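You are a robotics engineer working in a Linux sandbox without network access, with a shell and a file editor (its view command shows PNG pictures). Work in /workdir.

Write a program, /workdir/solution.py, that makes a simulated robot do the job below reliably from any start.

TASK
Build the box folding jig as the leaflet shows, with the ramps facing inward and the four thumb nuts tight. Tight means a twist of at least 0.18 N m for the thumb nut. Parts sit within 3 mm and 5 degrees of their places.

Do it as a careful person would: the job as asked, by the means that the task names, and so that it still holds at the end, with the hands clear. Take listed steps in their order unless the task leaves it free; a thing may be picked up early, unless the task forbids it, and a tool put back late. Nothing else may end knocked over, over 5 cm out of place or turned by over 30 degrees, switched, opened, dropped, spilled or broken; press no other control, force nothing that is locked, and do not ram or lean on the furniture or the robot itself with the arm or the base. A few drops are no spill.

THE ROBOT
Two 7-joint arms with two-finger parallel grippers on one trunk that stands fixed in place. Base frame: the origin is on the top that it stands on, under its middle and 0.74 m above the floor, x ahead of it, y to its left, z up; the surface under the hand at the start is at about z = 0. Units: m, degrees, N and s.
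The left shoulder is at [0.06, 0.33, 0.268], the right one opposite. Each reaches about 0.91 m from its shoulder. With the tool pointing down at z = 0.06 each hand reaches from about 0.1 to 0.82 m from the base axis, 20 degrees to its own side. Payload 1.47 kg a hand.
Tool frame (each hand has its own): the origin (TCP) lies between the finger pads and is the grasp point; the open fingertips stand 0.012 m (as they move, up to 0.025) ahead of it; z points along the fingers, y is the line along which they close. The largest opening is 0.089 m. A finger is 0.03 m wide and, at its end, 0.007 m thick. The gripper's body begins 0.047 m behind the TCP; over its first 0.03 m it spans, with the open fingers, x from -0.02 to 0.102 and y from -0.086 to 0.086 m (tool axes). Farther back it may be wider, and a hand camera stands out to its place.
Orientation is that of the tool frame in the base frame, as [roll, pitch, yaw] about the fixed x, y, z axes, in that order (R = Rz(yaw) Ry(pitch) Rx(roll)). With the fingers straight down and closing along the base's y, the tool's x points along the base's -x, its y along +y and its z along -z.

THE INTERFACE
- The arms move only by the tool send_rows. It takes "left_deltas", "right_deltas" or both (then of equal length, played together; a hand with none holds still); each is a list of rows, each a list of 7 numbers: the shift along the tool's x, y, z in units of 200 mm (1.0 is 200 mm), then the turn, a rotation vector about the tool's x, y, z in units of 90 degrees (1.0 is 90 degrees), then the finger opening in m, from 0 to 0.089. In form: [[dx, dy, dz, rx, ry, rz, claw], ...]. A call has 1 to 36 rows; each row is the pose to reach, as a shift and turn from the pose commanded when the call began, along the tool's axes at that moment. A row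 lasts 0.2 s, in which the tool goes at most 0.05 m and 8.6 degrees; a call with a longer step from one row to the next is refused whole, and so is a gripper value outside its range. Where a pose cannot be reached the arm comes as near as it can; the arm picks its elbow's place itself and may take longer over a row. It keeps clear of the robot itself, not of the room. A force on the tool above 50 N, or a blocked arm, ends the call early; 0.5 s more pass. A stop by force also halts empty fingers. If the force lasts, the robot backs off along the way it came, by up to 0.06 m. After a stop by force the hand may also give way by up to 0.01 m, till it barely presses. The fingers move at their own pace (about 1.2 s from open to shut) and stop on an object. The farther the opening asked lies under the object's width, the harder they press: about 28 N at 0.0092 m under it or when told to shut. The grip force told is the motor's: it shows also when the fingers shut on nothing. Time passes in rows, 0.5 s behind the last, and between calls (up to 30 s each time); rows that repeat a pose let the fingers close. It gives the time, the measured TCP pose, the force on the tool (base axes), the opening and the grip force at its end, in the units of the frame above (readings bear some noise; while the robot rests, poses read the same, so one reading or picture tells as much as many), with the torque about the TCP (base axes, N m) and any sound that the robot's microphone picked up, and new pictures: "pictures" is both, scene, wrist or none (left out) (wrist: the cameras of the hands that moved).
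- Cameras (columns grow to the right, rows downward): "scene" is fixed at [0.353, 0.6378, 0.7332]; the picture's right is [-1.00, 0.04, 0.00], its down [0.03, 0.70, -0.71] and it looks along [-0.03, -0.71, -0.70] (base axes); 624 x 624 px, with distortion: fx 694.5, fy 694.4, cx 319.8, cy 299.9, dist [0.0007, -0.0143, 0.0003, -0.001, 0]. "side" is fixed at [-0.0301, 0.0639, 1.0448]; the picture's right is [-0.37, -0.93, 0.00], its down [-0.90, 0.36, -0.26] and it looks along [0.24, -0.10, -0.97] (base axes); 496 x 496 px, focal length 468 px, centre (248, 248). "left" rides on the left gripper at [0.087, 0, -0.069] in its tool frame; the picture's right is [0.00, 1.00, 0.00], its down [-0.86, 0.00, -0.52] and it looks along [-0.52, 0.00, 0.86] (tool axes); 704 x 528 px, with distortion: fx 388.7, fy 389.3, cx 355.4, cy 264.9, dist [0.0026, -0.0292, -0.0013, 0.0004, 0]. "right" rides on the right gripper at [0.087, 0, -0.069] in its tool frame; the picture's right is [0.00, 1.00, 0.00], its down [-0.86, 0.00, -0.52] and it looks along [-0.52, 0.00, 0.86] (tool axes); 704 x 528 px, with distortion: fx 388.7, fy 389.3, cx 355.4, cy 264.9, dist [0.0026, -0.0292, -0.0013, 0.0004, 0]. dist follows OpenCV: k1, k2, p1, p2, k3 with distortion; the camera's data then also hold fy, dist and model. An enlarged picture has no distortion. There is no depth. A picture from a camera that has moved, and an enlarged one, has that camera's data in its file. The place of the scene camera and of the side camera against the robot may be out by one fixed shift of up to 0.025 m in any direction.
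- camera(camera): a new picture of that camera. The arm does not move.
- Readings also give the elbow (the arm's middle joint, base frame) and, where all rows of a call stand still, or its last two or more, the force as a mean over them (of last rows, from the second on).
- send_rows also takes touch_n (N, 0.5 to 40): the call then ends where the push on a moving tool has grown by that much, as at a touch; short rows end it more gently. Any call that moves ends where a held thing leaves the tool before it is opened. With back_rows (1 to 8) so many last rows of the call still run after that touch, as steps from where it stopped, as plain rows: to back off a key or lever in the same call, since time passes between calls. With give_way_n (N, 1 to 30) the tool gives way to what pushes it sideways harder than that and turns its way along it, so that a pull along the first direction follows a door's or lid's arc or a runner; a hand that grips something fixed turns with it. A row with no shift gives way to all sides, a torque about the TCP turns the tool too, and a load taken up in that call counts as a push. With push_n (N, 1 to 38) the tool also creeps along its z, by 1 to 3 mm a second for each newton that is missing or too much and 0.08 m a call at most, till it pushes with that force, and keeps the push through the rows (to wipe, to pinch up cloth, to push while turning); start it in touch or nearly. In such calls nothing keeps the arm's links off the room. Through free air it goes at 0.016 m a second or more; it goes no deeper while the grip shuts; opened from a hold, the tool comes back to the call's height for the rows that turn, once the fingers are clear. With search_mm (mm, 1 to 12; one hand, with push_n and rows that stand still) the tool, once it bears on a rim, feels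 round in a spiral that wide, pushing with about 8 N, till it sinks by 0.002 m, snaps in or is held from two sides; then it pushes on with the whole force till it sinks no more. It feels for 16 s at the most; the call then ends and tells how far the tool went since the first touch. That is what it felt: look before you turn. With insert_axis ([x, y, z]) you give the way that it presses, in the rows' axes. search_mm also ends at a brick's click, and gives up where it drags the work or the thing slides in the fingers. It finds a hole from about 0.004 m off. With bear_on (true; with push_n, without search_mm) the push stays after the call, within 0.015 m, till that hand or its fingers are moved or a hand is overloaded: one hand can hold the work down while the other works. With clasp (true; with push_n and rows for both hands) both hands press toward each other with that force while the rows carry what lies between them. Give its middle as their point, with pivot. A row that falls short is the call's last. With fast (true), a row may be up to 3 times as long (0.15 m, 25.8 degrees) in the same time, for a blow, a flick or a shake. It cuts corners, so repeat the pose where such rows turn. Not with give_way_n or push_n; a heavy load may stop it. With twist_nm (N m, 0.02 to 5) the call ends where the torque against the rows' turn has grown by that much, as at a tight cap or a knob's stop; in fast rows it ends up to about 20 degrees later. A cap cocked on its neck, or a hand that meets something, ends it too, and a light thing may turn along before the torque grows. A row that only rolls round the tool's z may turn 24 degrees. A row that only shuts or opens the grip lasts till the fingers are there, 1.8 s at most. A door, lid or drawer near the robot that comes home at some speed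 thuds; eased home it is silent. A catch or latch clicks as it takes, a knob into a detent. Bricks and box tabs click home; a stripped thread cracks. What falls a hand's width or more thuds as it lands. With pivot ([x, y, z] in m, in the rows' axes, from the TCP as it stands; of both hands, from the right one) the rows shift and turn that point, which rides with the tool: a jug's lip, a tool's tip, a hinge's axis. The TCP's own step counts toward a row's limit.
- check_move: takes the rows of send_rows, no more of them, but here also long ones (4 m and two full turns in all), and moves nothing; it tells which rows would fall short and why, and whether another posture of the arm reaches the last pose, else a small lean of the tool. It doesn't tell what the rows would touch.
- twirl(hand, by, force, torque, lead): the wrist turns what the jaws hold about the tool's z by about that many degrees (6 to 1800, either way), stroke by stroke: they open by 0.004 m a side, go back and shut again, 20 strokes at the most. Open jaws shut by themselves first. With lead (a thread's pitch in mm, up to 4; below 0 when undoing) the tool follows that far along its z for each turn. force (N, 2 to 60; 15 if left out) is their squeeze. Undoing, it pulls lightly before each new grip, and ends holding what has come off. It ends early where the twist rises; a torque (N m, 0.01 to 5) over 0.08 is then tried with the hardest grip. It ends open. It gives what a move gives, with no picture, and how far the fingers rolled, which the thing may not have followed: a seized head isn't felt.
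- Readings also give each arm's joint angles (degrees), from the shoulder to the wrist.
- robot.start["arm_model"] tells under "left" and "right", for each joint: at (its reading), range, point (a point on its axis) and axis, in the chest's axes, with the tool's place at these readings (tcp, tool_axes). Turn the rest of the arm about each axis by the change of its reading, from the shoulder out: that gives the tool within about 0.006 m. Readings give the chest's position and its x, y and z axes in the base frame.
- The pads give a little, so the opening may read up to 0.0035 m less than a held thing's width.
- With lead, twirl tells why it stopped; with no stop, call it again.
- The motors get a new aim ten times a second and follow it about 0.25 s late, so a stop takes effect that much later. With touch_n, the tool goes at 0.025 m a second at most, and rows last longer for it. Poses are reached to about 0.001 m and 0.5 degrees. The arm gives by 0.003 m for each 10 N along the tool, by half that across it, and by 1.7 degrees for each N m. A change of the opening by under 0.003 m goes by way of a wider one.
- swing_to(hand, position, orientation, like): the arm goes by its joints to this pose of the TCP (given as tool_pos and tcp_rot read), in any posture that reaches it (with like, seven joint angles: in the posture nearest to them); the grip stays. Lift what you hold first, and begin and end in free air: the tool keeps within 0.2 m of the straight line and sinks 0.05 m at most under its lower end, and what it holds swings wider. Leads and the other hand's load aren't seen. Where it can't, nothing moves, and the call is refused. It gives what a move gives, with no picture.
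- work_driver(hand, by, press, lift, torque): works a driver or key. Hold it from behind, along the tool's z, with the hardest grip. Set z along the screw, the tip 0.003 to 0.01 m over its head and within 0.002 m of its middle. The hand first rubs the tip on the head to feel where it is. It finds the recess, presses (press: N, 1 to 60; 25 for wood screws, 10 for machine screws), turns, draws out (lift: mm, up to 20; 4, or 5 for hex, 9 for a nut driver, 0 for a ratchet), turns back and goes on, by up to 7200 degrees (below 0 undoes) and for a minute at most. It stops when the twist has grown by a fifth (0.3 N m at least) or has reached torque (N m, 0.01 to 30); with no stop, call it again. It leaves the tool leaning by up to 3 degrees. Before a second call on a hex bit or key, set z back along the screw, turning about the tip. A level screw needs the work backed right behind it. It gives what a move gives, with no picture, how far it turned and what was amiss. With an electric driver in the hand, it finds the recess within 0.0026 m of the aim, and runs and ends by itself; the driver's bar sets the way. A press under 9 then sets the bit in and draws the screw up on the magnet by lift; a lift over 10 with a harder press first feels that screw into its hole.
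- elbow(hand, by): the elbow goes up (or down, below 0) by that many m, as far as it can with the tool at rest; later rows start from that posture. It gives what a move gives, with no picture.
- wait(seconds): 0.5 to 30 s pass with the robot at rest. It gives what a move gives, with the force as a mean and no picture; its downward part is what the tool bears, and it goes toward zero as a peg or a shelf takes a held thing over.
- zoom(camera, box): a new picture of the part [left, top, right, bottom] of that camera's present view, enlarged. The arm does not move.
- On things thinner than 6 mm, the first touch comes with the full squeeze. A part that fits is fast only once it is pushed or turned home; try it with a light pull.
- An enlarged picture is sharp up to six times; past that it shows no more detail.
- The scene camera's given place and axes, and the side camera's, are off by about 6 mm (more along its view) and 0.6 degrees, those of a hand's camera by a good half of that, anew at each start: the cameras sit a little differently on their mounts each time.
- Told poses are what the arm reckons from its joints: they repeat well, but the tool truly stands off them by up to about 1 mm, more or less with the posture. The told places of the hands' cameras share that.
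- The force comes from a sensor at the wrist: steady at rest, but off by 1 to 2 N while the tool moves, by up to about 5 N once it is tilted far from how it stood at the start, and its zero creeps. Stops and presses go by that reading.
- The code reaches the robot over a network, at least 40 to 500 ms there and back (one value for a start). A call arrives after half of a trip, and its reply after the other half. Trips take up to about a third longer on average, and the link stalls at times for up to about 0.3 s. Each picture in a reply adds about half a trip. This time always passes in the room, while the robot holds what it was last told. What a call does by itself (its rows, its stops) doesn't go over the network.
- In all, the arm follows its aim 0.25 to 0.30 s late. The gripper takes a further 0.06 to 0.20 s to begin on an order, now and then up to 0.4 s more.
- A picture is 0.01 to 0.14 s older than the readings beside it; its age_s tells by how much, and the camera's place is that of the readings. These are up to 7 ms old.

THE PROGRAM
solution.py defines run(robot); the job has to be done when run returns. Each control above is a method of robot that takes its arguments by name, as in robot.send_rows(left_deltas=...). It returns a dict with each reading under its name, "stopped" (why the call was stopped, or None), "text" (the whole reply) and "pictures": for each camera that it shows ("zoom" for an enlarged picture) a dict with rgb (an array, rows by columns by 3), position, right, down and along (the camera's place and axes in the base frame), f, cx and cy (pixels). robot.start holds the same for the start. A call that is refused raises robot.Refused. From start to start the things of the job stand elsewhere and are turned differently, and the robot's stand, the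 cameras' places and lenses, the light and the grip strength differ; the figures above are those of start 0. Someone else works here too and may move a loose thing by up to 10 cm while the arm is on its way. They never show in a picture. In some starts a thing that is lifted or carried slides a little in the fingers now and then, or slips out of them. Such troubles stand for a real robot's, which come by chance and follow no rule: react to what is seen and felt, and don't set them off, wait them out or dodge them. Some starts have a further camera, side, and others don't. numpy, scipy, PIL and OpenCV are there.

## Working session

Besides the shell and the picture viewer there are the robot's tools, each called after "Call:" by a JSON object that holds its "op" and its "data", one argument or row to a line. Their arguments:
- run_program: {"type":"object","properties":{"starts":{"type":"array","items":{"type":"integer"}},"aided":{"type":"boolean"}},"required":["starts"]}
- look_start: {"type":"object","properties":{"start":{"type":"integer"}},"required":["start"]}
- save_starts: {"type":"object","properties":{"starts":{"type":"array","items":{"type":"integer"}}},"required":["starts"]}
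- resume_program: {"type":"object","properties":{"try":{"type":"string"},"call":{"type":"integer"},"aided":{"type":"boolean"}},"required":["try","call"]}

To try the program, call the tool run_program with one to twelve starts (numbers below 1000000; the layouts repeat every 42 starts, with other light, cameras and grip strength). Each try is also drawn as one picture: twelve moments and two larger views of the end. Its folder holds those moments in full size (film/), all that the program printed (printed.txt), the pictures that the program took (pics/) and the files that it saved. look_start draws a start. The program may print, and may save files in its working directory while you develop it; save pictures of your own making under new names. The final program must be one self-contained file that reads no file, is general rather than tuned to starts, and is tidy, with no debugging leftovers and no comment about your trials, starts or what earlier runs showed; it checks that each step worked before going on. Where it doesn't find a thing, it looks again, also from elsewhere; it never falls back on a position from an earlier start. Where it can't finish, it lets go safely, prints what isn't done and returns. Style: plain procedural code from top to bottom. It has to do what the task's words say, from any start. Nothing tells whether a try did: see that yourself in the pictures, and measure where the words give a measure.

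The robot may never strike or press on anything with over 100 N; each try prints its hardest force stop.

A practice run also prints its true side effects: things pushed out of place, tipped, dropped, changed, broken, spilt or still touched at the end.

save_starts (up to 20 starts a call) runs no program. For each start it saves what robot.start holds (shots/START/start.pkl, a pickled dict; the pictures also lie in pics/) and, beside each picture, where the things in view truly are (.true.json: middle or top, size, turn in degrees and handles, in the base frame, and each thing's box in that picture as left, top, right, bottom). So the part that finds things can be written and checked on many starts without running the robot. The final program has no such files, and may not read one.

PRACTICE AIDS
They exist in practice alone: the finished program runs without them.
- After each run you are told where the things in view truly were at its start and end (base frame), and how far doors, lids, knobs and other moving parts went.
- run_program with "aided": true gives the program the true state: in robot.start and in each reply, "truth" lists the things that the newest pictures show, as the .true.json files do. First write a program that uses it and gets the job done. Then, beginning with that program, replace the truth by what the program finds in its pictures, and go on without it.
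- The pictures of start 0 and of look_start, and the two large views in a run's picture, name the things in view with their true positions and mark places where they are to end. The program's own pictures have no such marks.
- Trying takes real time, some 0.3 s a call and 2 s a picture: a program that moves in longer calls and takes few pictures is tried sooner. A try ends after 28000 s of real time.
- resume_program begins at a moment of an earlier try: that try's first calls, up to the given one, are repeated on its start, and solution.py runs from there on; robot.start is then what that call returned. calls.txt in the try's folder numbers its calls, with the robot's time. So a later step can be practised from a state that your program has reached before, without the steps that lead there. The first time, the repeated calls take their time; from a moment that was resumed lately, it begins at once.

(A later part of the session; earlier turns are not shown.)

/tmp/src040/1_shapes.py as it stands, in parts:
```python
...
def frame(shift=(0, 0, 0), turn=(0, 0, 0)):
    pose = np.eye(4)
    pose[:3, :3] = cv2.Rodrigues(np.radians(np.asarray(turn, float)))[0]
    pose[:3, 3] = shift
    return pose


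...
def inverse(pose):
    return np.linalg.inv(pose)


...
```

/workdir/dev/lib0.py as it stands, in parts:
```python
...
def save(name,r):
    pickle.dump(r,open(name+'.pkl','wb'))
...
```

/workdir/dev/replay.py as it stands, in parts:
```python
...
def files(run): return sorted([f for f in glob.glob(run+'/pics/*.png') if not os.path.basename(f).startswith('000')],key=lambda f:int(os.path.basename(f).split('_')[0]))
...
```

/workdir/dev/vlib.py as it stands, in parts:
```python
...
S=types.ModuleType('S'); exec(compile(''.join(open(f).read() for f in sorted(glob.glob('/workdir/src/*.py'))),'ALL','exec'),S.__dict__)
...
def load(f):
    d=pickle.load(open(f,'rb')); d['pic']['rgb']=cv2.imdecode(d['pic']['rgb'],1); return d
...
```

Call:
{"op": "run_program", "data": {
  "starts": [256,220,217,235,237,227,231,251,222,228,234,211]
}}

```text
start 256: the program ran to its end; ended at 1626 s after 443 calls; force stops 0; side effects: none; picture: runs/040_start256/film.png
truly, at the start (base frame, m): jig base middle [0.255, -0.17, 0.036], turned 98.0 degrees; long fence middle [0.495, 0.182, 0.033], turned -112.0 degrees; short fence middle [0.346, 0.088, 0.03], turned 86.0 degrees; long fence middle [0.216, 0.187, 0.026], turned -160.0 degrees; short fence middle [0.192, 0.038, 0.027], turned -28.0 degrees; corner clamp middle [0.422, -0.387, 0.014], turned 150.0 degrees; corner clamp middle [0.434, -0.566, 0.006], turned 89.0 degrees; corner clamp middle [0.134, -0.447, 0.006], turned 27.0 degrees; corner clamp middle [0.252, -0.416, 0.014], turned -128.0 degrees; thumb nut middle [0.348, -0.521, 0.012], turned -72.0 degrees; thumb nut middle [0.257, -0.579, 0.007], turned -86.0 degrees; thumb nut middle [0.269, -0.504, 0.015], turned 13.0 degrees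; thumb nut middle [0.432, -0.164, 0.007], turned -46.0 degrees; fence board middle [0.368, 0.085, 0.004], turned -90.0 degrees; jig leaflet middle [0.617, -0.181, 0.133], turned -91.0 degrees; red t-shirt middle [0.09, -0.893, 0.011], its own corners (two of the hem, then the upper outer ends) [[0.118, -1.003, 0.013], [0.043, -1.002, 0.007], [0.024, -0.923, 0.009], [0.154, -0.922, 0.011]], the middle of its top edge [0.095, -1.005, 0.009], 29% lying open
truly, at the end (base frame, m): jig base middle [0.255, -0.17, 0.036], turned 98.0 degrees; long fence middle [0.332, -0.159, 0.054], turned -81.0 degrees; short fence middle [0.27, -0.268, 0.05], turned -171.0 degrees; long fence middle [0.178, -0.181, 0.054], turned 99.0 degrees; short fence middle [0.241, -0.073, 0.05], turned 8.0 degrees; corner clamp middle [0.333, -0.246, 0.05], turned -82.0 degrees; corner clamp middle [0.177, -0.094, 0.05], turned 98.0 degrees; corner clamp middle [0.202, -0.265, 0.05], turned -172.0 degrees; corner clamp middle [0.308, -0.075, 0.05], turned 8.0 degrees; thumb nut middle [0.16, -0.082, 0.063], turned -80.0 degrees; thumb nut middle [0.349, -0.258, 0.063], turned -50.0 degrees; thumb nut middle [0.32, -0.059, 0.063], turned 81.0 degrees; thumb nut middle [0.189, -0.282, 0.063], turned 52.0 degrees; clamp board middle [0.368, -0.425, 0.004], turned -90.0 degrees
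The jig is built and its four thumb nuts are tight.

start 220: the program ran to its end; ended at 1617 s after 437 calls; force stops 0; side effects: none; picture: runs/040_start220/film.png
truly, at the start (base frame, m): jig base middle [0.253, 0.136, 0.036], turned 178.0 degrees; long fence middle [0.492, 0.482, 0.033], turned 91.0 degrees; short fence middle [0.402, 0.385, 0.03], turned -90.0 degrees; long fence middle [0.334, 0.385, 0.034], turned -90.0 degrees; short fence middle [0.202, 0.379, 0.022], turned -88.0 degrees; corner clamp middle [0.106, -0.197, 0.006], turned -107.0 degrees; corner clamp middle [0.469, -0.266, 0.006], turned -9.0 degrees; corner clamp middle [0.457, 0.082, 0.006], turned 46.0 degrees; corner clamp middle [0.266, -0.086, 0.014], turned 102.0 degrees; thumb nut middle [0.261, -0.26, 0.007], turned -26.0 degrees; thumb nut middle [0.413, -0.025, 0.009], turned -8.0 degrees; thumb nut middle [0.353, -0.309, 0.007], turned -21.0 degrees; thumb nut middle [0.594, -0.161, 0.007], turned 166.0 degrees; jig leaflet middle [0.626, 0.11, 0.133], turned -92.0 degrees; fence board middle [0.368, 0.385, 0.004], turned -90.0 degrees; clamp board middle [0.368, -0.125, 0.004], turned -90.0 degrees
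truly, at the end (base frame, m): jig base middle [0.253, 0.136, 0.036], turned 178.0 degrees; long fence middle [0.257, 0.214, 0.054], turned -3.0 degrees; short fence middle [0.351, 0.132, 0.05], turned -93.0 degrees; long fence middle [0.249, 0.058, 0.054], turned 178.0 degrees; short fence middle [0.154, 0.14, 0.05], turned 88.0 degrees; corner clamp middle [0.169, 0.206, 0.05], turned 87.0 degrees; corner clamp middle [0.342, 0.199, 0.05], turned -2.0 degrees; corner clamp middle [0.165, 0.073, 0.05], turned 177.0 degrees; corner clamp middle [0.336, 0.066, 0.05], turned -92.0 degrees; thumb nut middle [0.148, 0.059, 0.063], turned -88.0 degrees; thumb nut middle [0.357, 0.213, 0.063], turned 1.0 degrees; thumb nut middle [0.155, 0.221, 0.063], turned -100.0 degrees; thumb nut middle [0.35, 0.051, 0.063], turned -153.0 degrees; yellow t-shirt middle [0.3, -0.593, 0.011], its own corners (two of the hem, then the upper outer ends) [[0.328, -0.703, 0.013], [0.253, -0.702, 0.007], [0.234, -0.623, 0.009], [0.364, -0.622, 0.011]], the middle of its top edge [0.305, -0.704, 0.009], 28% lying open; fence board middle [0.368, 0.385, 0.004], turned -90.0 degrees; red t-shirt middle [0.09, -0.593, 0.011], its own corners (two of the hem, then the upper outer ends) [[0.118, -0.703, 0.013], [0.043, -0.702, 0.007], [0.024, -0.623, 0.009], [0.154, -0.622, 0.011]], the middle of its top edge [0.095, -0.705, 0.009], 29% lying open
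The jig is built and its four thumb nuts are tight.

start 217: the program ran to its end; ended at 1347 s after 368 calls; force stops 0; side effects: none; picture: runs/040_start217/film.png
truly, at the start (base frame, m): jig base middle [0.348, 0.13, 0.036], turned -90.0 degrees; long fence middle [0.47, 0.385, 0.034], turned -90.0 degrees; short fence middle [0.359, 0.336, 0.03], turned 63.0 degrees; long fence middle [0.24, 0.434, 0.034], turned 174.0 degrees; short fence middle [0.138, 0.138, 0.022], turned -9.0 degrees; corner clamp middle [0.507, -0.139, 0.014], turned -21.0 degrees; corner clamp middle [0.391, -0.096, 0.014], turned 167.0 degrees; corner clamp middle [0.162, -0.204, 0.006], turned -25.0 degrees; corner clamp middle [0.155, -0.108, 0.006], turned -46.0 degrees; thumb nut middle [0.401, -0.31, 0.007], turned -9.0 degrees; thumb nut middle [0.509, -0.242, 0.007], turned 21.0 degrees; thumb nut middle [0.266, -0.128, 0.015], turned -171.0 degrees; thumb nut middle [0.419, -0.251, 0.007], turned -28.0 degrees; clamp board middle [0.368, -0.125, 0.004], turned -90.0 degrees; jig leaflet middle [0.635, 0.123, 0.133], turned -90.0 degrees; fence board middle [0.368, 0.385, 0.004], turned -90.0 degrees
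truly, at the end (base frame, m): jig base middle [0.347, 0.13, 0.036], turned -90.0 degrees; long fence middle [0.426, 0.129, 0.054], turned -90.0 degrees; short fence middle [0.348, 0.228, 0.05], turned 0.0 degrees; long fence middle [0.269, 0.13, 0.054], turned 90.0 degrees; short fence middle [0.347, 0.032, 0.05], turned 180.0 degrees; corner clamp middle [0.414, 0.215, 0.05], turned 0.0 degrees; corner clamp middle [0.281, 0.045, 0.05], turned 180.0 degrees; corner clamp middle [0.282, 0.217, 0.05], turned 90.0 degrees; corner clamp middle [0.413, 0.043, 0.05], turned -90.0 degrees; thumb nut middle [0.267, 0.231, 0.063], turned 108.0 degrees; thumb nut middle [0.429, 0.23, 0.063], turned 110.0 degrees; thumb nut middle [0.266, 0.029, 0.063], turned -171.0 degrees; thumb nut middle [0.428, 0.028, 0.063], turned 29.0 degrees; yellow t-shirt middle [0.3, -0.593, 0.011], its own corners (two of the hem, then the upper outer ends) [[0.328, -0.703, 0.013], [0.253, -0.702, 0.007], [0.234, -0.623, 0.009], [0.364, -0.622, 0.011]], the middle of its top edge [0.305, -0.704, 0.009], 28% lying open; fence board middle [0.368, 0.385, 0.004], turned -90.0 degrees; red t-shirt middle [0.09, -0.593, 0.011], its own corners (two of the hem, then the upper outer ends) [[0.118, -0.703, 0.013], [0.043, -0.702, 0.007], [0.024, -0.623, 0.009], [0.154, -0.622, 0.011]], the middle of its top edge [0.095, -0.705, 0.009], 29% lying open
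The jig is built and its four thumb nuts are tight.

start 235: the program ran to its end; ended at 1348 s after 369 calls; force stops 0; side effects: none; picture: runs/040_start235/film.png
truly, at the start (base frame, m): jig base middle [0.348, -0.27, 0.036], turned -90.0 degrees; long fence middle [0.554, 0.076, 0.015], turned 104.0 degrees; short fence middle [0.399, 0.003, 0.03], turned -91.0 degrees; long fence middle [0.331, 0.004, 0.034], turned -91.0 degrees; short fence middle [0.258, 0.084, 0.03], turned -96.0 degrees; corner clamp middle [0.603, -0.548, 0.006], turned 4.0 degrees; corner clamp middle [0.418, -0.68, 0.006], turned 9.0 degrees; corner clamp middle [0.403, -0.547, 0.014], turned 164.0 degrees; corner clamp middle [0.186, -0.37, 0.006], turned -85.0 degrees; thumb nut middle [0.319, -0.463, 0.015], turned 59.0 degrees; thumb nut middle [0.473, -0.483, 0.015], turned -95.0 degrees; thumb nut middle [0.33, -0.726, 0.007], turned 120.0 degrees; thumb nut middle [0.132, -0.548, 0.007], turned 5.0 degrees; fence board middle [0.365, 0.004, 0.004], turned -91.0 degrees; jig leaflet middle [0.619, -0.259, 0.133], turned -90.0 degrees; red t-shirt middle [0.09, -0.993, 0.011], its own corners (two of the hem, then the upper outer ends) [[0.118, -1.103, 0.013], [0.042, -1.102, 0.007], [0.024, -1.023, 0.009], [0.153, -1.022, 0.011]], the middle of its top edge [0.095, -1.105, 0.009], 29% lying open
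truly, at the end (base frame, m): jig base middle [0.348, -0.27, 0.036], turned -90.0 degrees; long fence middle [0.27, -0.27, 0.054], turned 90.0 degrees; short fence middle [0.348, -0.368, 0.05], turned -180.0 degrees; long fence middle [0.426, -0.27, 0.054], turned -90.0 degrees; short fence middle [0.348, -0.172, 0.05], turned 0.0 degrees; corner clamp middle [0.283, -0.184, 0.05], turned 90.0 degrees; corner clamp middle [0.415, -0.185, 0.05], turned 0.0 degrees; corner clamp middle [0.415, -0.356, 0.05], turned -90.0 degrees; corner clamp middle [0.282, -0.356, 0.05], turned 180.0 degrees; thumb nut middle [0.267, -0.371, 0.063], turned 26.0 degrees; thumb nut middle [0.429, -0.371, 0.063], turned -97.0 degrees; thumb nut middle [0.267, -0.169, 0.063], turned 164.0 degrees; thumb nut middle [0.429, -0.169, 0.063], turned 124.0 degrees; clamp board middle [0.368, -0.525, 0.004], turned -90.0 degrees
The jig is built and its four thumb nuts are tight.

start 237: the program ran to its end; ended at 1474 s after 394 calls; force stops 0; side effects: none; picture: runs/040_start237/film.png
truly, at the start (base frame, m): jig base middle [0.348, -0.17, 0.036], turned -90.0 degrees; long fence middle [0.545, 0.128, 0.031], turned 17.0 degrees; short fence middle [0.35, 0.045, 0.03], turned -70.0 degrees; long fence middle [0.189, 0.14, 0.026], turned -93.0 degrees; short fence middle [0.173, 0.014, 0.026], turned 0.0 degrees; corner clamp middle [0.395, -0.46, 0.014], turned 175.0 degrees; corner clamp middle [0.149, -0.496, 0.006], turned -9.0 degrees; corner clamp middle [0.66, -0.404, 0.006], turned 176.0 degrees; corner clamp middle [0.206, -0.394, 0.01], turned 90.0 degrees; thumb nut middle [0.318, -0.491, 0.015], turned 40.0 degrees; thumb nut middle [0.425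, -0.372, 0.015], turned -167.0 degrees; thumb nut middle [0.171, -0.167, 0.007], turned -153.0 degrees; thumb nut middle [0.558, -0.562, 0.007], turned -157.0 degrees; jig leaflet middle [0.624, -0.137, 0.133], turned -92.0 degrees; clamp board middle [0.368, -0.425, 0.004], turned -90.0 degrees; fence board middle [0.356, 0.1, 0.004], turned -89.0 degrees
truly, at the end (base frame, m): jig base middle [0.348, -0.17, 0.036], turned -90.0 degrees; long fence middle [0.426, -0.17, 0.054], turned -90.0 degrees; short fence middle [0.348, -0.269, 0.05], turned 180.0 degrees; long fence middle [0.27, -0.17, 0.054], turned 90.0 degrees; short fence middle [0.349, -0.073, 0.05], turned 0.0 degrees; corner clamp middle [0.415, -0.256, 0.05], turned -90.0 degrees; corner clamp middle [0.283, -0.084, 0.05], turned 90.0 degrees; corner clamp middle [0.415, -0.084, 0.05], turned 0.0 degrees; corner clamp middle [0.282, -0.257, 0.05], turned 180.0 degrees; thumb nut middle [0.267, -0.069, 0.063], turned 98.0 degrees; thumb nut middle [0.429, -0.271, 0.063], turned 176.0 degrees; thumb nut middle [0.267, -0.271, 0.063], turned -137.0 degrees; thumb nut middle [0.429, -0.069, 0.063], turned -115.0 degrees; clamp board middle [0.368, -0.425, 0.004], turned -90.0 degrees
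The jig is built and its four thumb nuts are tight.

start 227: the program ran to its end; ended at 1632 s after 444 calls; force stops 0; side effects: none; picture: runs/040_start227/film.png
truly, at the start (base frame, m): jig base middle [0.298, -0.22, 0.036], turned -90.0 degrees; long fence middle [0.416, 0.042, 0.034], turned -92.0 degrees; short fence middle [0.348, 0.044, 0.03], turned -92.0 degrees; long fence middle [0.28, 0.047, 0.034], turned -92.0 degrees; short fence middle [0.166, 0.045, 0.029], turned 8.0 degrees; corner clamp middle [0.458, -0.576, 0.014], turned -8.0 degrees; corner clamp middle [0.221, -0.465, 0.014], turned -13.0 degrees; corner clamp middle [0.083, -0.492, 0.006], turned -124.0 degrees; corner clamp middle [0.102, -0.606, 0.006], turned -176.0 degrees; thumb nut middle [0.247, -0.401, 0.015], turned -79.0 degrees; thumb nut middle [0.545, -0.478, 0.007], turned -83.0 degrees; thumb nut middle [0.38, -0.598, 0.007], turned 96.0 degrees; thumb nut middle [0.191, -0.379, 0.012], turned 4.0 degrees; jig leaflet middle [0.573, -0.21, 0.133], turned -92.0 degrees; fence board middle [0.314, 0.046, 0.004], turned -92.0 degrees; red t-shirt middle [0.04, -0.943, 0.011], its own corners (two of the hem, then the upper outer ends) [[0.068, -1.053, 0.013], [-0.008, -1.052, 0.007], [-0.026, -0.973, 0.009], [0.103, -0.972, 0.011]], the middle of its top edge [0.045, -1.055, 0.009], 29% lying open
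truly, at the end (base frame, m): jig base middle [0.298, -0.22, 0.036], turned -90.0 degrees; long fence middle [0.376, -0.22, 0.054], turned -90.0 degrees; short fence middle [0.298, -0.122, 0.05], turned 0.0 degrees; long fence middle [0.22, -0.221, 0.054], turned 90.0 degrees; short fence middle [0.298, -0.318, 0.05], turned -180.0 degrees; corner clamp middle [0.232, -0.306, 0.05], turned -179.0 degrees; corner clamp middle [0.231, -0.133, 0.05], turned 90.0 degrees; corner clamp middle [0.364, -0.133, 0.05], turned 0.0 degrees; corner clamp middle [0.364, -0.306, 0.05], turned -90.0 degrees; thumb nut middle [0.216, -0.119, 0.063], turned -32.0 degrees; thumb nut middle [0.379, -0.321, 0.063], turned -40.0 degrees; thumb nut middle [0.378, -0.119, 0.063], turned 169.0 degrees; thumb nut middle [0.217, -0.321, 0.063], turned -75.0 degrees; clamp board middle [0.318, -0.475, 0.004], turned -90.0 degrees
The jig is built and its four thumb nuts are tight.

start 231: the program ran to its end; ended at 1287 s after 352 calls; force stops 0; side effects: none; picture: runs/040_start231/film.png
truly, at the start (base frame, m): jig base middle [0.348, 0.03, 0.036], turned -90.0 degrees; long fence middle [0.613, 0.338, 0.026], turned 152.0 degrees; short fence middle [0.217, 0.329, 0.029], turned 131.0 degrees; long fence middle [0.334, 0.285, 0.034], turned -90.0 degrees; short fence middle [0.111, 0.136, 0.022], turned -125.0 degrees; corner clamp middle [0.373, -0.371, 0.006], turned -53.0 degrees; corner clamp middle [0.435, -0.252, 0.014], turned 37.0 degrees; corner clamp middle [0.286, -0.365, 0.006], turned -170.0 degrees; corner clamp middle [0.143, -0.145, 0.006], turned 43.0 degrees; thumb nut middle [0.386, -0.157, 0.015], turned 96.0 degrees; thumb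 nut middle [0.455, -0.422, 0.007], turned -78.0 degrees; thumb nut middle [0.143, 0.035, 0.007], turned -31.0 degrees; thumb nut middle [0.303, -0.259, 0.015], turned -51.0 degrees; clamp board middle [0.368, -0.225, 0.004], turned -90.0 degrees; jig leaflet middle [0.608, 0.03, 0.133], turned -90.0 degrees; fence board middle [0.368, 0.285, 0.004], turned -90.0 degrees
truly, at the end (base frame, m): jig base middle [0.347, 0.03, 0.036], turned -90.0 degrees; long fence middle [0.269, 0.03, 0.054], turned 90.0 degrees; short fence middle [0.347, 0.128, 0.05], turned 0.0 degrees; long fence middle [0.426, 0.029, 0.054], turned -90.0 degrees; short fence middle [0.348, -0.068, 0.05], turned -180.0 degrees; corner clamp middle [0.414, 0.116, 0.05], turned 0.0 degrees; corner clamp middle [0.282, -0.056, 0.05], turned -180.0 degrees; corner clamp middle [0.414, -0.056, 0.05], turned -90.0 degrees; corner clamp middle [0.281, 0.116, 0.05], turned 90.0 degrees; thumb nut middle [0.266, 0.131, 0.063], turned 153.0 degrees; thumb nut middle [0.429, -0.071, 0.063], turned -49.0 degrees; thumb nut middle [0.267, -0.071, 0.063], turned -61.0 degrees; thumb nut middle [0.428, 0.131, 0.063], turned -36.0 degrees; yellow t-shirt middle [0.3, -0.693, 0.011], its own corners (two of the hem, then the upper outer ends) [[0.328, -0.803, 0.013], [0.253, -0.802, 0.007], [0.234, -0.723, 0.009], [0.364, -0.722, 0.011]], the middle of its top edge [0.305, -0.804, 0.009], 28% lying open; fence board middle [0.368, 0.285, 0.004], turned -90.0 degrees; red t-shirt middle [0.09, -0.693, 0.011], its own corners (two of the hem, then the upper outer ends) [[0.118, -0.803, 0.013], [0.043, -0.802, 0.007], [0.024, -0.723, 0.009], [0.154, -0.722, 0.011]], the middle of its top edge [0.095, -0.805,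 0.009], 29% lying open
The jig is built and its four thumb nuts are tight.

start 251: the program ran to its end; ended at 1343 s after 374 calls; force stops 0; side effects: none; picture: runs/040_start251/film.png
truly, at the start (base frame, m): jig base middle [0.348, 0.03, 0.036], turned -90.0 degrees; long fence middle [0.458, 0.286, 0.034], turned -90.0 degrees; short fence middle [0.592, 0.321, 0.022], turned -14.0 degrees; long fence middle [0.342, 0.265, 0.034], turned 38.0 degrees; short fence middle [0.222, 0.382, 0.029], turned 115.0 degrees; corner clamp middle [0.531, -0.33, 0.006], turned -88.0 degrees; corner clamp middle [0.343, -0.191, 0.014], turned -99.0 degrees; corner clamp middle [0.422, -0.274, 0.014], turned -34.0 degrees; corner clamp middle [0.234, -0.323, 0.013], turned -65.0 degrees; thumb nut middle [0.321, -0.351, 0.007], turned -17.0 degrees; thumb nut middle [0.548, -0.243, 0.007], turned 19.0 degrees; thumb nut middle [0.129, -0.066, 0.007], turned -112.0 degrees; thumb nut middle [0.132, -0.153, 0.007], turned 51.0 degrees; jig leaflet middle [0.627, 0.027, 0.133], turned -90.0 degrees; clamp board middle [0.368, -0.225, 0.004], turned -90.0 degrees; fence board middle [0.356, 0.285, 0.004], turned -90.0 degrees
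truly, at the end (base frame, m): jig base middle [0.348, 0.03, 0.036], turned -90.0 degrees; long fence middle [0.426, 0.029, 0.054], turned -90.0 degrees; short fence middle [0.349, 0.128, 0.05], turned -1.0 degrees; long fence middle [0.27, 0.03, 0.054], turned 90.0 degrees; short fence middle [0.347, -0.068, 0.05], turned 180.0 degrees; corner clamp middle [0.414, 0.117, 0.05], turned 0.0 degrees; corner clamp middle [0.413, -0.057, 0.05], turned -91.0 degrees; corner clamp middle [0.282, -0.055, 0.05], turned 180.0 degrees; corner clamp middle [0.282, 0.118, 0.05], turned 90.0 degrees; thumb nut middle [0.428, -0.071, 0.063], turned -32.0 degrees; thumb nut middle [0.429, 0.131, 0.063], turned 3.0 degrees; thumb nut middle [0.266, -0.07, 0.063], turned -114.0 degrees; thumb nut middle [0.267, 0.132, 0.063], turned 95.0 degrees; yellow t-shirt middle [0.3, -0.693, 0.011], its own corners (two of the hem, then the upper outer ends) [[0.328, -0.803, 0.013], [0.253, -0.802, 0.007], [0.234, -0.723, 0.009], [0.364, -0.722, 0.011]], the middle of its top edge [0.305, -0.804, 0.009], 28% lying open; fence board middle [0.356, 0.285, 0.004], turned -90.0 degrees; red t-shirt middle [0.09, -0.693, 0.011], its own corners (two of the hem, then the upper outer ends) [[0.118, -0.803, 0.013], [0.043, -0.802, 0.007], [0.024, -0.723, 0.009], [0.154, -0.722, 0.011]], the middle of its top edge [0.095, -0.805, 0.009], 29% lying open
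The jig is built and its four thumb nuts are tight.

start 222: the program ran to its end; ended at 1374 s after 378 calls; force stops 0; side effects: none; picture: runs/040_start222/film.png
truly, at the start (base frame, m): jig base middle [0.348, 0.03, 0.036], turned -90.0 degrees; long fence middle [0.467, 0.302, 0.034], turned -88.0 degrees; short fence middle [0.399, 0.3, 0.03], turned -88.0 degrees; long fence middle [0.325, 0.341, 0.034], turned 93.0 degrees; short fence middle [0.221, 0.281, 0.03], turned 155.0 degrees; corner clamp middle [0.17, -0.216, 0.006], turned 79.0 degrees; corner clamp middle [0.334, -0.376, 0.006], turned 113.0 degrees; corner clamp middle [0.44, -0.361, 0.006], turned 1.0 degrees; corner clamp middle [0.27, -0.256, 0.014], turned 116.0 degrees; thumb nut middle [0.336, -0.307, 0.015], turned -2.0 degrees; thumb nut middle [0.433, -0.181, 0.015], turned -153.0 degrees; thumb nut middle [0.168, -0.143, 0.007], turned 167.0 degrees; thumb nut middle [0.496, -0.268, 0.015], turned 150.0 degrees; clamp board middle [0.368, -0.225, 0.004], turned -90.0 degrees; jig leaflet middle [0.622, 0.04, 0.133], turned -93.0 degrees; fence board middle [0.365, 0.299, 0.004], turned -88.0 degrees
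truly, at the end (base frame, m): jig base middle [0.347, 0.03, 0.036], turned -90.0 degrees; long fence middle [0.425, 0.03, 0.054], turned -90.0 degrees; short fence middle [0.348, -0.069, 0.05], turned -180.0 degrees; long fence middle [0.269, 0.029, 0.054], turned 90.0 degrees; short fence middle [0.347, 0.128, 0.05], turned 0.0 degrees; corner clamp middle [0.414, -0.056, 0.05], turned -91.0 degrees; corner clamp middle [0.281, -0.056, 0.05], turned 180.0 degrees; corner clamp middle [0.414, 0.116, 0.05], turned 0.0 degrees; corner clamp middle [0.282, 0.116, 0.05], turned 90.0 degrees; thumb nut middle [0.266, 0.131, 0.063], turned 28.0 degrees; thumb nut middle [0.267, -0.071, 0.063], turned -155.0 degrees; thumb nut middle [0.428, 0.131, 0.063], turned 165.0 degrees; thumb nut middle [0.429, -0.071, 0.063], turned 135.0 degrees; yellow t-shirt middle [0.3, -0.693, 0.011], its own corners (two of the hem, then the upper outer ends) [[0.328, -0.803, 0.013], [0.253, -0.802, 0.007], [0.234, -0.723, 0.009], [0.364, -0.722, 0.011]], the middle of its top edge [0.305, -0.804, 0.009], 28% lying open; fence board middle [0.365, 0.299, 0.004], turned -88.0 degrees; red t-shirt middle [0.09, -0.693, 0.011], its own corners (two of the hem, then the upper outer ends) [[0.118, -0.803, 0.013], [0.043, -0.802, 0.007], [0.024, -0.723, 0.009], [0.154, -0.722, 0.011]], the middle of its top edge [0.095, -0.805, 0.009], 29% lying open
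The jig is built and its four thumb nuts are tight.

start 228: the program ran to its end; ended at 1464 s after 400 calls; force stops 0; side effects: none; picture: runs/040_start228/film.png
truly, at the start (base frame, m): jig base middle [0.367, -0.029, 0.036], turned -1.0 degrees; long fence middle [0.535, 0.25, 0.032], turned 26.0 degrees; short fence middle [0.402, 0.185, 0.03], turned -90.0 degrees; long fence middle [0.334, 0.185, 0.034], turned -90.0 degrees; short fence middle [0.084, 0.168, 0.022], turned 14.0 degrees; corner clamp middle [0.286, -0.215, 0.011], turned -94.0 degrees; corner clamp middle [0.457, -0.251, 0.014], turned 72.0 degrees; corner clamp middle [0.211, -0.346, 0.011], turned -169.0 degrees; corner clamp middle [0.511, -0.442, 0.011], turned 139.0 degrees; thumb nut middle [0.29, -0.46, 0.007], turned 8.0 degrees; thumb nut middle [0.286, -0.329, 0.015], turned 136.0 degrees; thumb nut middle [0.388, -0.237, 0.015], turned -122.0 degrees; thumb nut middle [0.551, -0.337, 0.007], turned -169.0 degrees; jig leaflet middle [0.617, -0.082, 0.133], turned -88.0 degrees; clamp board middle [0.368, -0.325, 0.004], turned -90.0 degrees; fence board middle [0.368, 0.185, 0.004], turned -90.0 degrees
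truly, at the end (base frame, m): jig base middle [0.364, -0.028, 0.036], turned 1.0 degrees; long fence middle [0.362, 0.049, 0.054], turned 1.0 degrees; short fence middle [0.462, -0.026, 0.05], turned -89.0 degrees; long fence middle [0.366, -0.106, 0.054], turned -179.0 degrees; short fence middle [0.266, -0.03, 0.05], turned 91.0 degrees; corner clamp middle [0.449, 0.04, 0.05], turned 1.0 degrees; corner clamp middle [0.277, 0.037, 0.05], turned 91.0 degrees; corner clamp middle [0.279, -0.095, 0.05], turned -179.0 degrees; corner clamp middle [0.452, -0.093, 0.05], turned -89.0 degrees; thumb nut middle [0.463, 0.055, 0.063], turned 142.0 degrees; thumb nut middle [0.466, -0.107, 0.063], turned -165.0 degrees; thumb nut middle [0.261, 0.051, 0.063], turned -107.0 degrees; thumb nut middle [0.264, -0.111, 0.063], turned -138.0 degrees; clamp board middle [0.368, -0.325, 0.004], turned -90.0 degrees
The jig is built and its four thumb nuts are tight.

start 234: the program ran to its end; ended at 1341 s after 387 calls; force stops 0; side effects: none; picture: runs/040_start234/film.png
truly, at the start (base frame, m): jig base middle [0.348, 0.13, 0.036], turned -90.0 degrees; long fence middle [0.429, 0.435, 0.034], turned 19.0 degrees; short fence middle [0.173, 0.432, 0.027], turned -127.0 degrees; long fence middle [0.304, 0.402, 0.034], turned -88.0 degrees; short fence middle [0.126, 0.161, 0.022], turned -156.0 degrees; corner clamp middle [0.317, -0.303, 0.006], turned -77.0 degrees; corner clamp middle [0.417, -0.264, 0.006], turned -19.0 degrees; corner clamp middle [0.363, -0.168, 0.014], turned 98.0 degrees; corner clamp middle [0.118, -0.066, 0.006], turned -48.0 degrees; thumb nut middle [0.469, -0.055, 0.015], turned 136.0 degrees; thumb nut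 middle [0.617, -0.129, 0.007], turned -78.0 degrees; thumb nut middle [0.612, -0.248, 0.007], turned 121.0 degrees; thumb nut middle [0.377, -0.049, 0.015], turned -32.0 degrees; clamp board middle [0.368, -0.125, 0.004], turned -90.0 degrees; jig leaflet middle [0.621, 0.149, 0.133], turned -92.0 degrees; fence board middle [0.338, 0.403, 0.004], turned -88.0 degrees
truly, at the end (base frame, m): jig base middle [0.348, 0.13, 0.036], turned -90.0 degrees; long fence middle [0.27, 0.131, 0.054], turned 90.0 degrees; short fence middle [0.348, 0.033, 0.05], turned 180.0 degrees; long fence middle [0.426, 0.129, 0.054], turned -90.0 degrees; short fence middle [0.349, 0.228, 0.05], turned 0.0 degrees; corner clamp middle [0.413, 0.044, 0.05], turned -90.0 degrees; corner clamp middle [0.415, 0.215, 0.05], turned 0.0 degrees; corner clamp middle [0.281, 0.044, 0.05], turned 180.0 degrees; corner clamp middle [0.282, 0.217, 0.05], turned 89.0 degrees; thumb nut middle [0.428, 0.029, 0.063], turned 118.0 degrees; thumb nut middle [0.267, 0.232, 0.063], turned -8.0 degrees; thumb nut middle [0.429, 0.231, 0.063], turned -166.0 degrees; thumb nut middle [0.266, 0.03, 0.063], turned -35.0 degrees; yellow t-shirt middle [0.3, -0.593, 0.011], its own corners (two of the hem, then the upper outer ends) [[0.328, -0.703, 0.013], [0.252, -0.702, 0.007], [0.234, -0.623, 0.009], [0.363, -0.622, 0.011]], the middle of its top edge [0.305, -0.705, 0.009], 28% lying open; fence board middle [0.338, 0.403, 0.004], turned -88.0 degrees; red t-shirt middle [0.09, -0.593, 0.011], its own corners (two of the hem, then the upper outer ends) [[0.118, -0.703, 0.013], [0.042, -0.702, 0.007], [0.024, -0.623, 0.009], [0.153, -0.622, 0.011]], the middle of its top edge [0.095, -0.705, 0.009], 29%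 lying open
The jig is built and its four thumb nuts are tight.

start 211: the program ran to its end; ended at 1272 s after 351 calls; force stops 0; side effects: none; picture: runs/040_start211/film.png
truly, at the start (base frame, m): jig base middle [0.348, 0.13, 0.036], turned -90.0 degrees; long fence middle [0.526, 0.401, 0.033], turned -153.0 degrees; short fence middle [0.402, 0.385, 0.03], turned -90.0 degrees; long fence middle [0.334, 0.385, 0.034], turned -90.0 degrees; short fence middle [0.137, 0.117, 0.022], turned 102.0 degrees; corner clamp middle [0.579, -0.161, 0.006], turned -133.0 degrees; corner clamp middle [0.188, -0.266, 0.006], turned -60.0 degrees; corner clamp middle [0.137, -0.158, 0.006], turned 53.0 degrees; corner clamp middle [0.439, -0.301, 0.006], turned -107.0 degrees; thumb nut middle [0.308, -0.291, 0.007], turned 4.0 degrees; thumb nut middle [0.259, -0.179, 0.015], turned 78.0 degrees; thumb nut middle [0.369, -0.061, 0.015], turned 128.0 degrees; thumb nut middle [0.166, -0.033, 0.007], turned 7.0 degrees; clamp board middle [0.368, -0.125, 0.004], turned -90.0 degrees; jig leaflet middle [0.619, 0.121, 0.133], turned -89.0 degrees; fence board middle [0.368, 0.385, 0.004], turned -90.0 degrees
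truly, at the end (base frame, m): jig base middle [0.348, 0.13, 0.036], turned -90.0 degrees; long fence middle [0.27, 0.13, 0.054], turned 90.0 degrees; short fence middle [0.348, 0.229, 0.05], turned 0.0 degrees; long fence middle [0.426, 0.13, 0.054], turned -90.0 degrees; short fence middle [0.349, 0.032, 0.05], turned -180.0 degrees; corner clamp middle [0.282, 0.045, 0.05], turned 180.0 degrees; corner clamp middle [0.282, 0.217, 0.05], turned 90.0 degrees; corner clamp middle [0.415, 0.044, 0.05], turned -90.0 degrees; corner clamp middle [0.414, 0.217, 0.05], turned 0.0 degrees; thumb nut middle [0.429, 0.029, 0.063], turned 20.0 degrees; thumb nut middle [0.429, 0.231, 0.063], turned 104.0 degrees; thumb nut middle [0.267, 0.231, 0.063], turned -171.0 degrees; thumb nut middle [0.267, 0.029, 0.063], turned 4.0 degrees; yellow t-shirt middle [0.3, -0.593, 0.011], its own corners (two of the hem, then the upper outer ends) [[0.328, -0.703, 0.013], [0.253, -0.702, 0.007], [0.234, -0.623, 0.009], [0.364, -0.622, 0.011]], the middle of its top edge [0.305, -0.704, 0.009], 28% lying open; fence board middle [0.368, 0.385, 0.004], turned -90.0 degrees; red t-shirt middle [0.09, -0.593, 0.011], its own corners (two of the hem, then the upper outer ends) [[0.118, -0.703, 0.013], [0.043, -0.702, 0.007], [0.024, -0.623, 0.009], [0.154, -0.622, 0.011]], the middle of its top edge [0.095, -0.705, 0.009], 29% lying open
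The jig is built and its four thumb nuts are tight.
```

View /workdir/runs/040_start228/film.png

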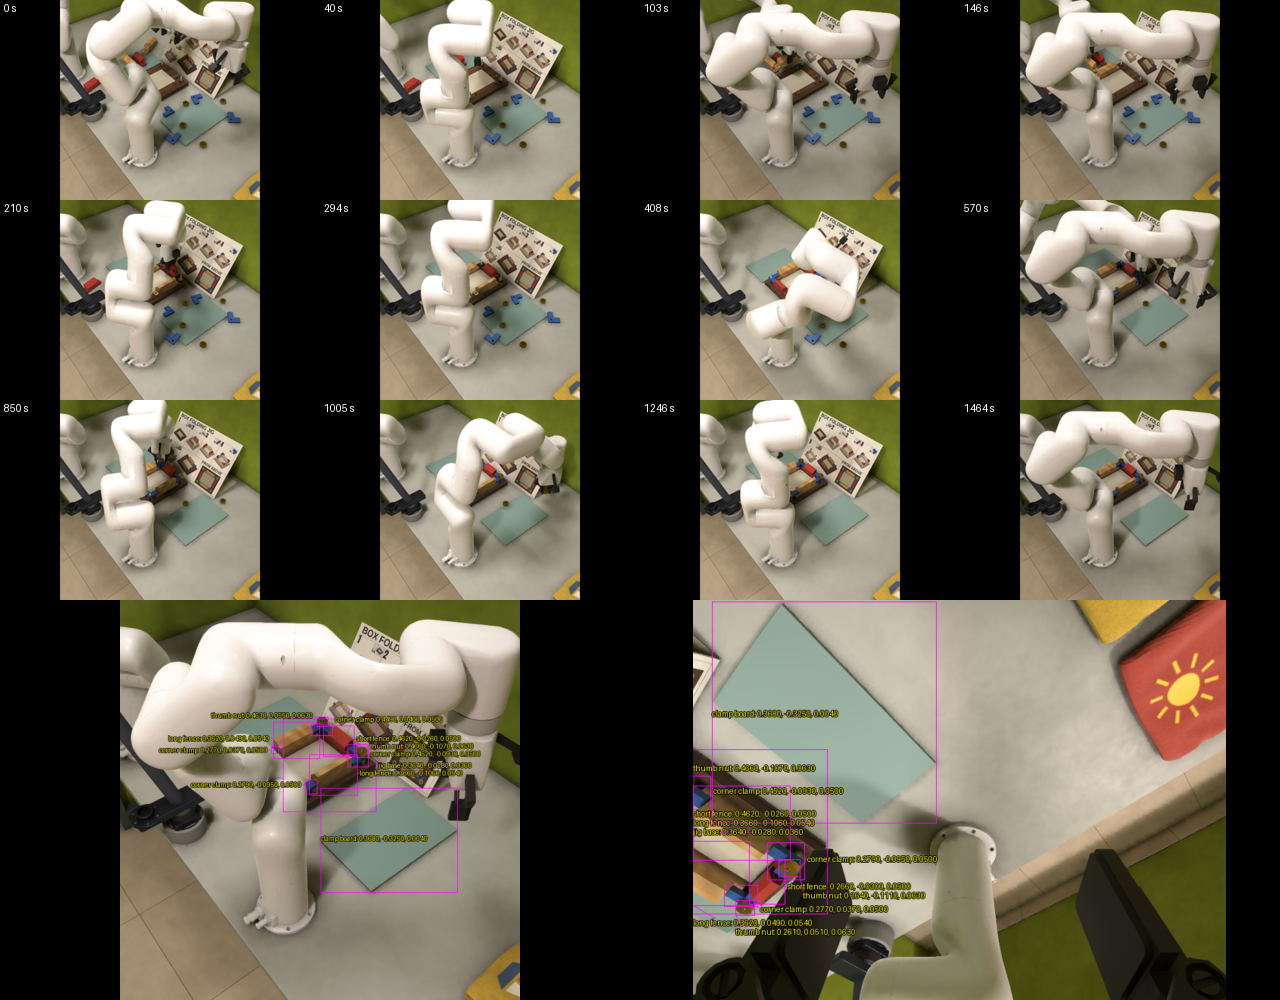

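```bash
cd /workdir && cat > dev/trace.py <<'EOF'
import sys; sys.path.insert(0,'dev')
from replay import *
def trace(run):
    calls=[l.split() for l in open(run+'/calls.txt')]; fs=iter(files(run)); out=[]; t0=0
    for c in calls:
        n,t,name=int(c[0]),float(c[1]),c[3]; T=None; f=None
        if name=='camera':
            f=next(fs); j=json.load(open(f[:-3]+'json')); C=S.frame(np.array(j['position'])*1000); C[:3,:3]=np.c_[j['right'],j['down'],j['along']]; T=C@S.inverse(M)
        out.append((n,t-t0,name,T,f)); t0=t
    return out
if __name__=='__main__':
  import re
  for run in sys.argv[1:]:
    tr=trace(run); s=''.join({'camera':'c','send_rows':'r','swing_to':'s','twirl':'t'}[x[2]] for x in tr)
    high=[x[0] for x in tr if x[3] is not None and x[3][2,3]>200]
    picks=[m.end() for m in re.finditer('(?<=[cs])r{3,5}(?=c)',s)]
    print(run[5:],'high',[h for h in high if h>picks[0]-8],'picks',len(picks),picks,'twirls',s.count('t'))
EOF
python3 dev/trace.py runs/040_*
```

```text
040_start211 high [76, 78, 121, 123, 207, 213, 338, 344, 346, 348] picks 12 [43, 62, 88, 106, 130, 147, 169, 188, 220, 250, 280, 311] twirls 16
040_start217 high [74, 78, 120, 126, 221, 226, 355, 361, 363, 365] picks 14 [43, 60, 85, 106, 133, 153, 171, 195, 208, 233, 241, 265, 295, 328] twirls 16
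040_start220 high [76, 80, 122, 124, 231, 233, 425, 431, 433, 435] picks 13 [44, 63, 89, 106, 131, 153, 171, 191, 207, 241, 272, 305, 338] twirls 42
040_start222 high [71, 76, 123, 129, 230, 232, 361, 367, 369, 374] picks 13 [41, 58, 83, 106, 139, 157, 165, 186, 204, 239, 271, 301, 334] twirls 16
040_start227 high [71, 75, 127, 132, 234, 239, 431, 436, 438, 440] picks 13 [41, 58, 82, 111, 142, 166, 186, 210, 247, 278, 311, 348, 372] twirls 29
040_start228 high [75, 80, 131, 137, 247, 249, 384, 390, 392, 397] picks 17 [41, 50, 61, 87, 110, 144, 162, 184, 196, 219, 233, 258, 288, 299, 324, 333, 357] twirls 16
040_start231 high [75, 80, 119, 121, 188, 190, 191, 203, 209, 337, 343, 345, 350] picks 13 [44, 62, 87, 105, 128, 145, 163, 183, 216, 224, 248, 281, 311] twirls 16
040_start234 high [72, 76, 126, 128, 217, 223, 336, 342, 376, 381, 383, 385] picks 13 [42, 59, 84, 105, 135, 152, 170, 188, 204, 230, 261, 297, 349] twirls 16
040_start235 high [67, 76, 89, 91, 128, 130, 229, 234, 362, 364, 366, 368] picks 13 [43, 62, 98, 115, 137, 154, 172, 191, 205, 241, 271, 303, 335] twirls 16
040_start237 high [75, 79, 117, 121, 226, 231, 342, 347, 385, 389, 391, 393] picks 14 [44, 62, 86, 103, 128, 146, 169, 178, 196, 213, 238, 269, 300, 357] twirls 16
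040_start251 high [73, 78, 113, 115, 137, 139, 222, 224, 358, 364, 366, 371] picks 12 [41, 59, 86, 122, 150, 173, 191, 209, 231, 264, 294, 331] twirls 16
040_start256 high [75, 77, 117, 122, 229, 234, 432, 437, 439, 441] picks 13 [42, 62, 84, 104, 132, 155, 172, 191, 206, 241, 271, 302, 333] twirls 49
```

```bash
cd /workdir && cat > /tmp/t9.py <<'EOF'
import sys; sys.path.insert(0,'dev')
from trace import *
import importlib.util
sp=importlib.util.spec_from_file_location('tr','dev/trace.py'); T=importlib.util.module_from_spec(sp); sp.loader.exec_module(T)
from PIL import Image,ImageDraw
rows=eval(sys.argv[1]); w,h,cols=250,188,6
W=Image.new('RGB',(cols*w,len(rows)*h))
for r,(n,a) in enumerate(rows):
    sel=[x for x in T.trace('runs/040_start%d'%n) if x[4] and x[0]>=a][:cols]
    for i,x in enumerate(sel):
        im=Image.open(x[4]).convert('RGB').resize((w,h),Image.LANCZOS); ImageDraw.Draw(im).text((3,3),'%d #%d z%.0f'%(n,x[0],x[3][2,3]),fill=(255,0,255),font_size=15); W.paste(im,(i*w,r*h))
W.save('/tmp/m.png')
EOF
python3 /tmp/t9.py "[(231,182),(231,211),(234,322),(235,56),(237,326),(251,98),(217,228),(222,152)]"
```

```text
(no output)
```

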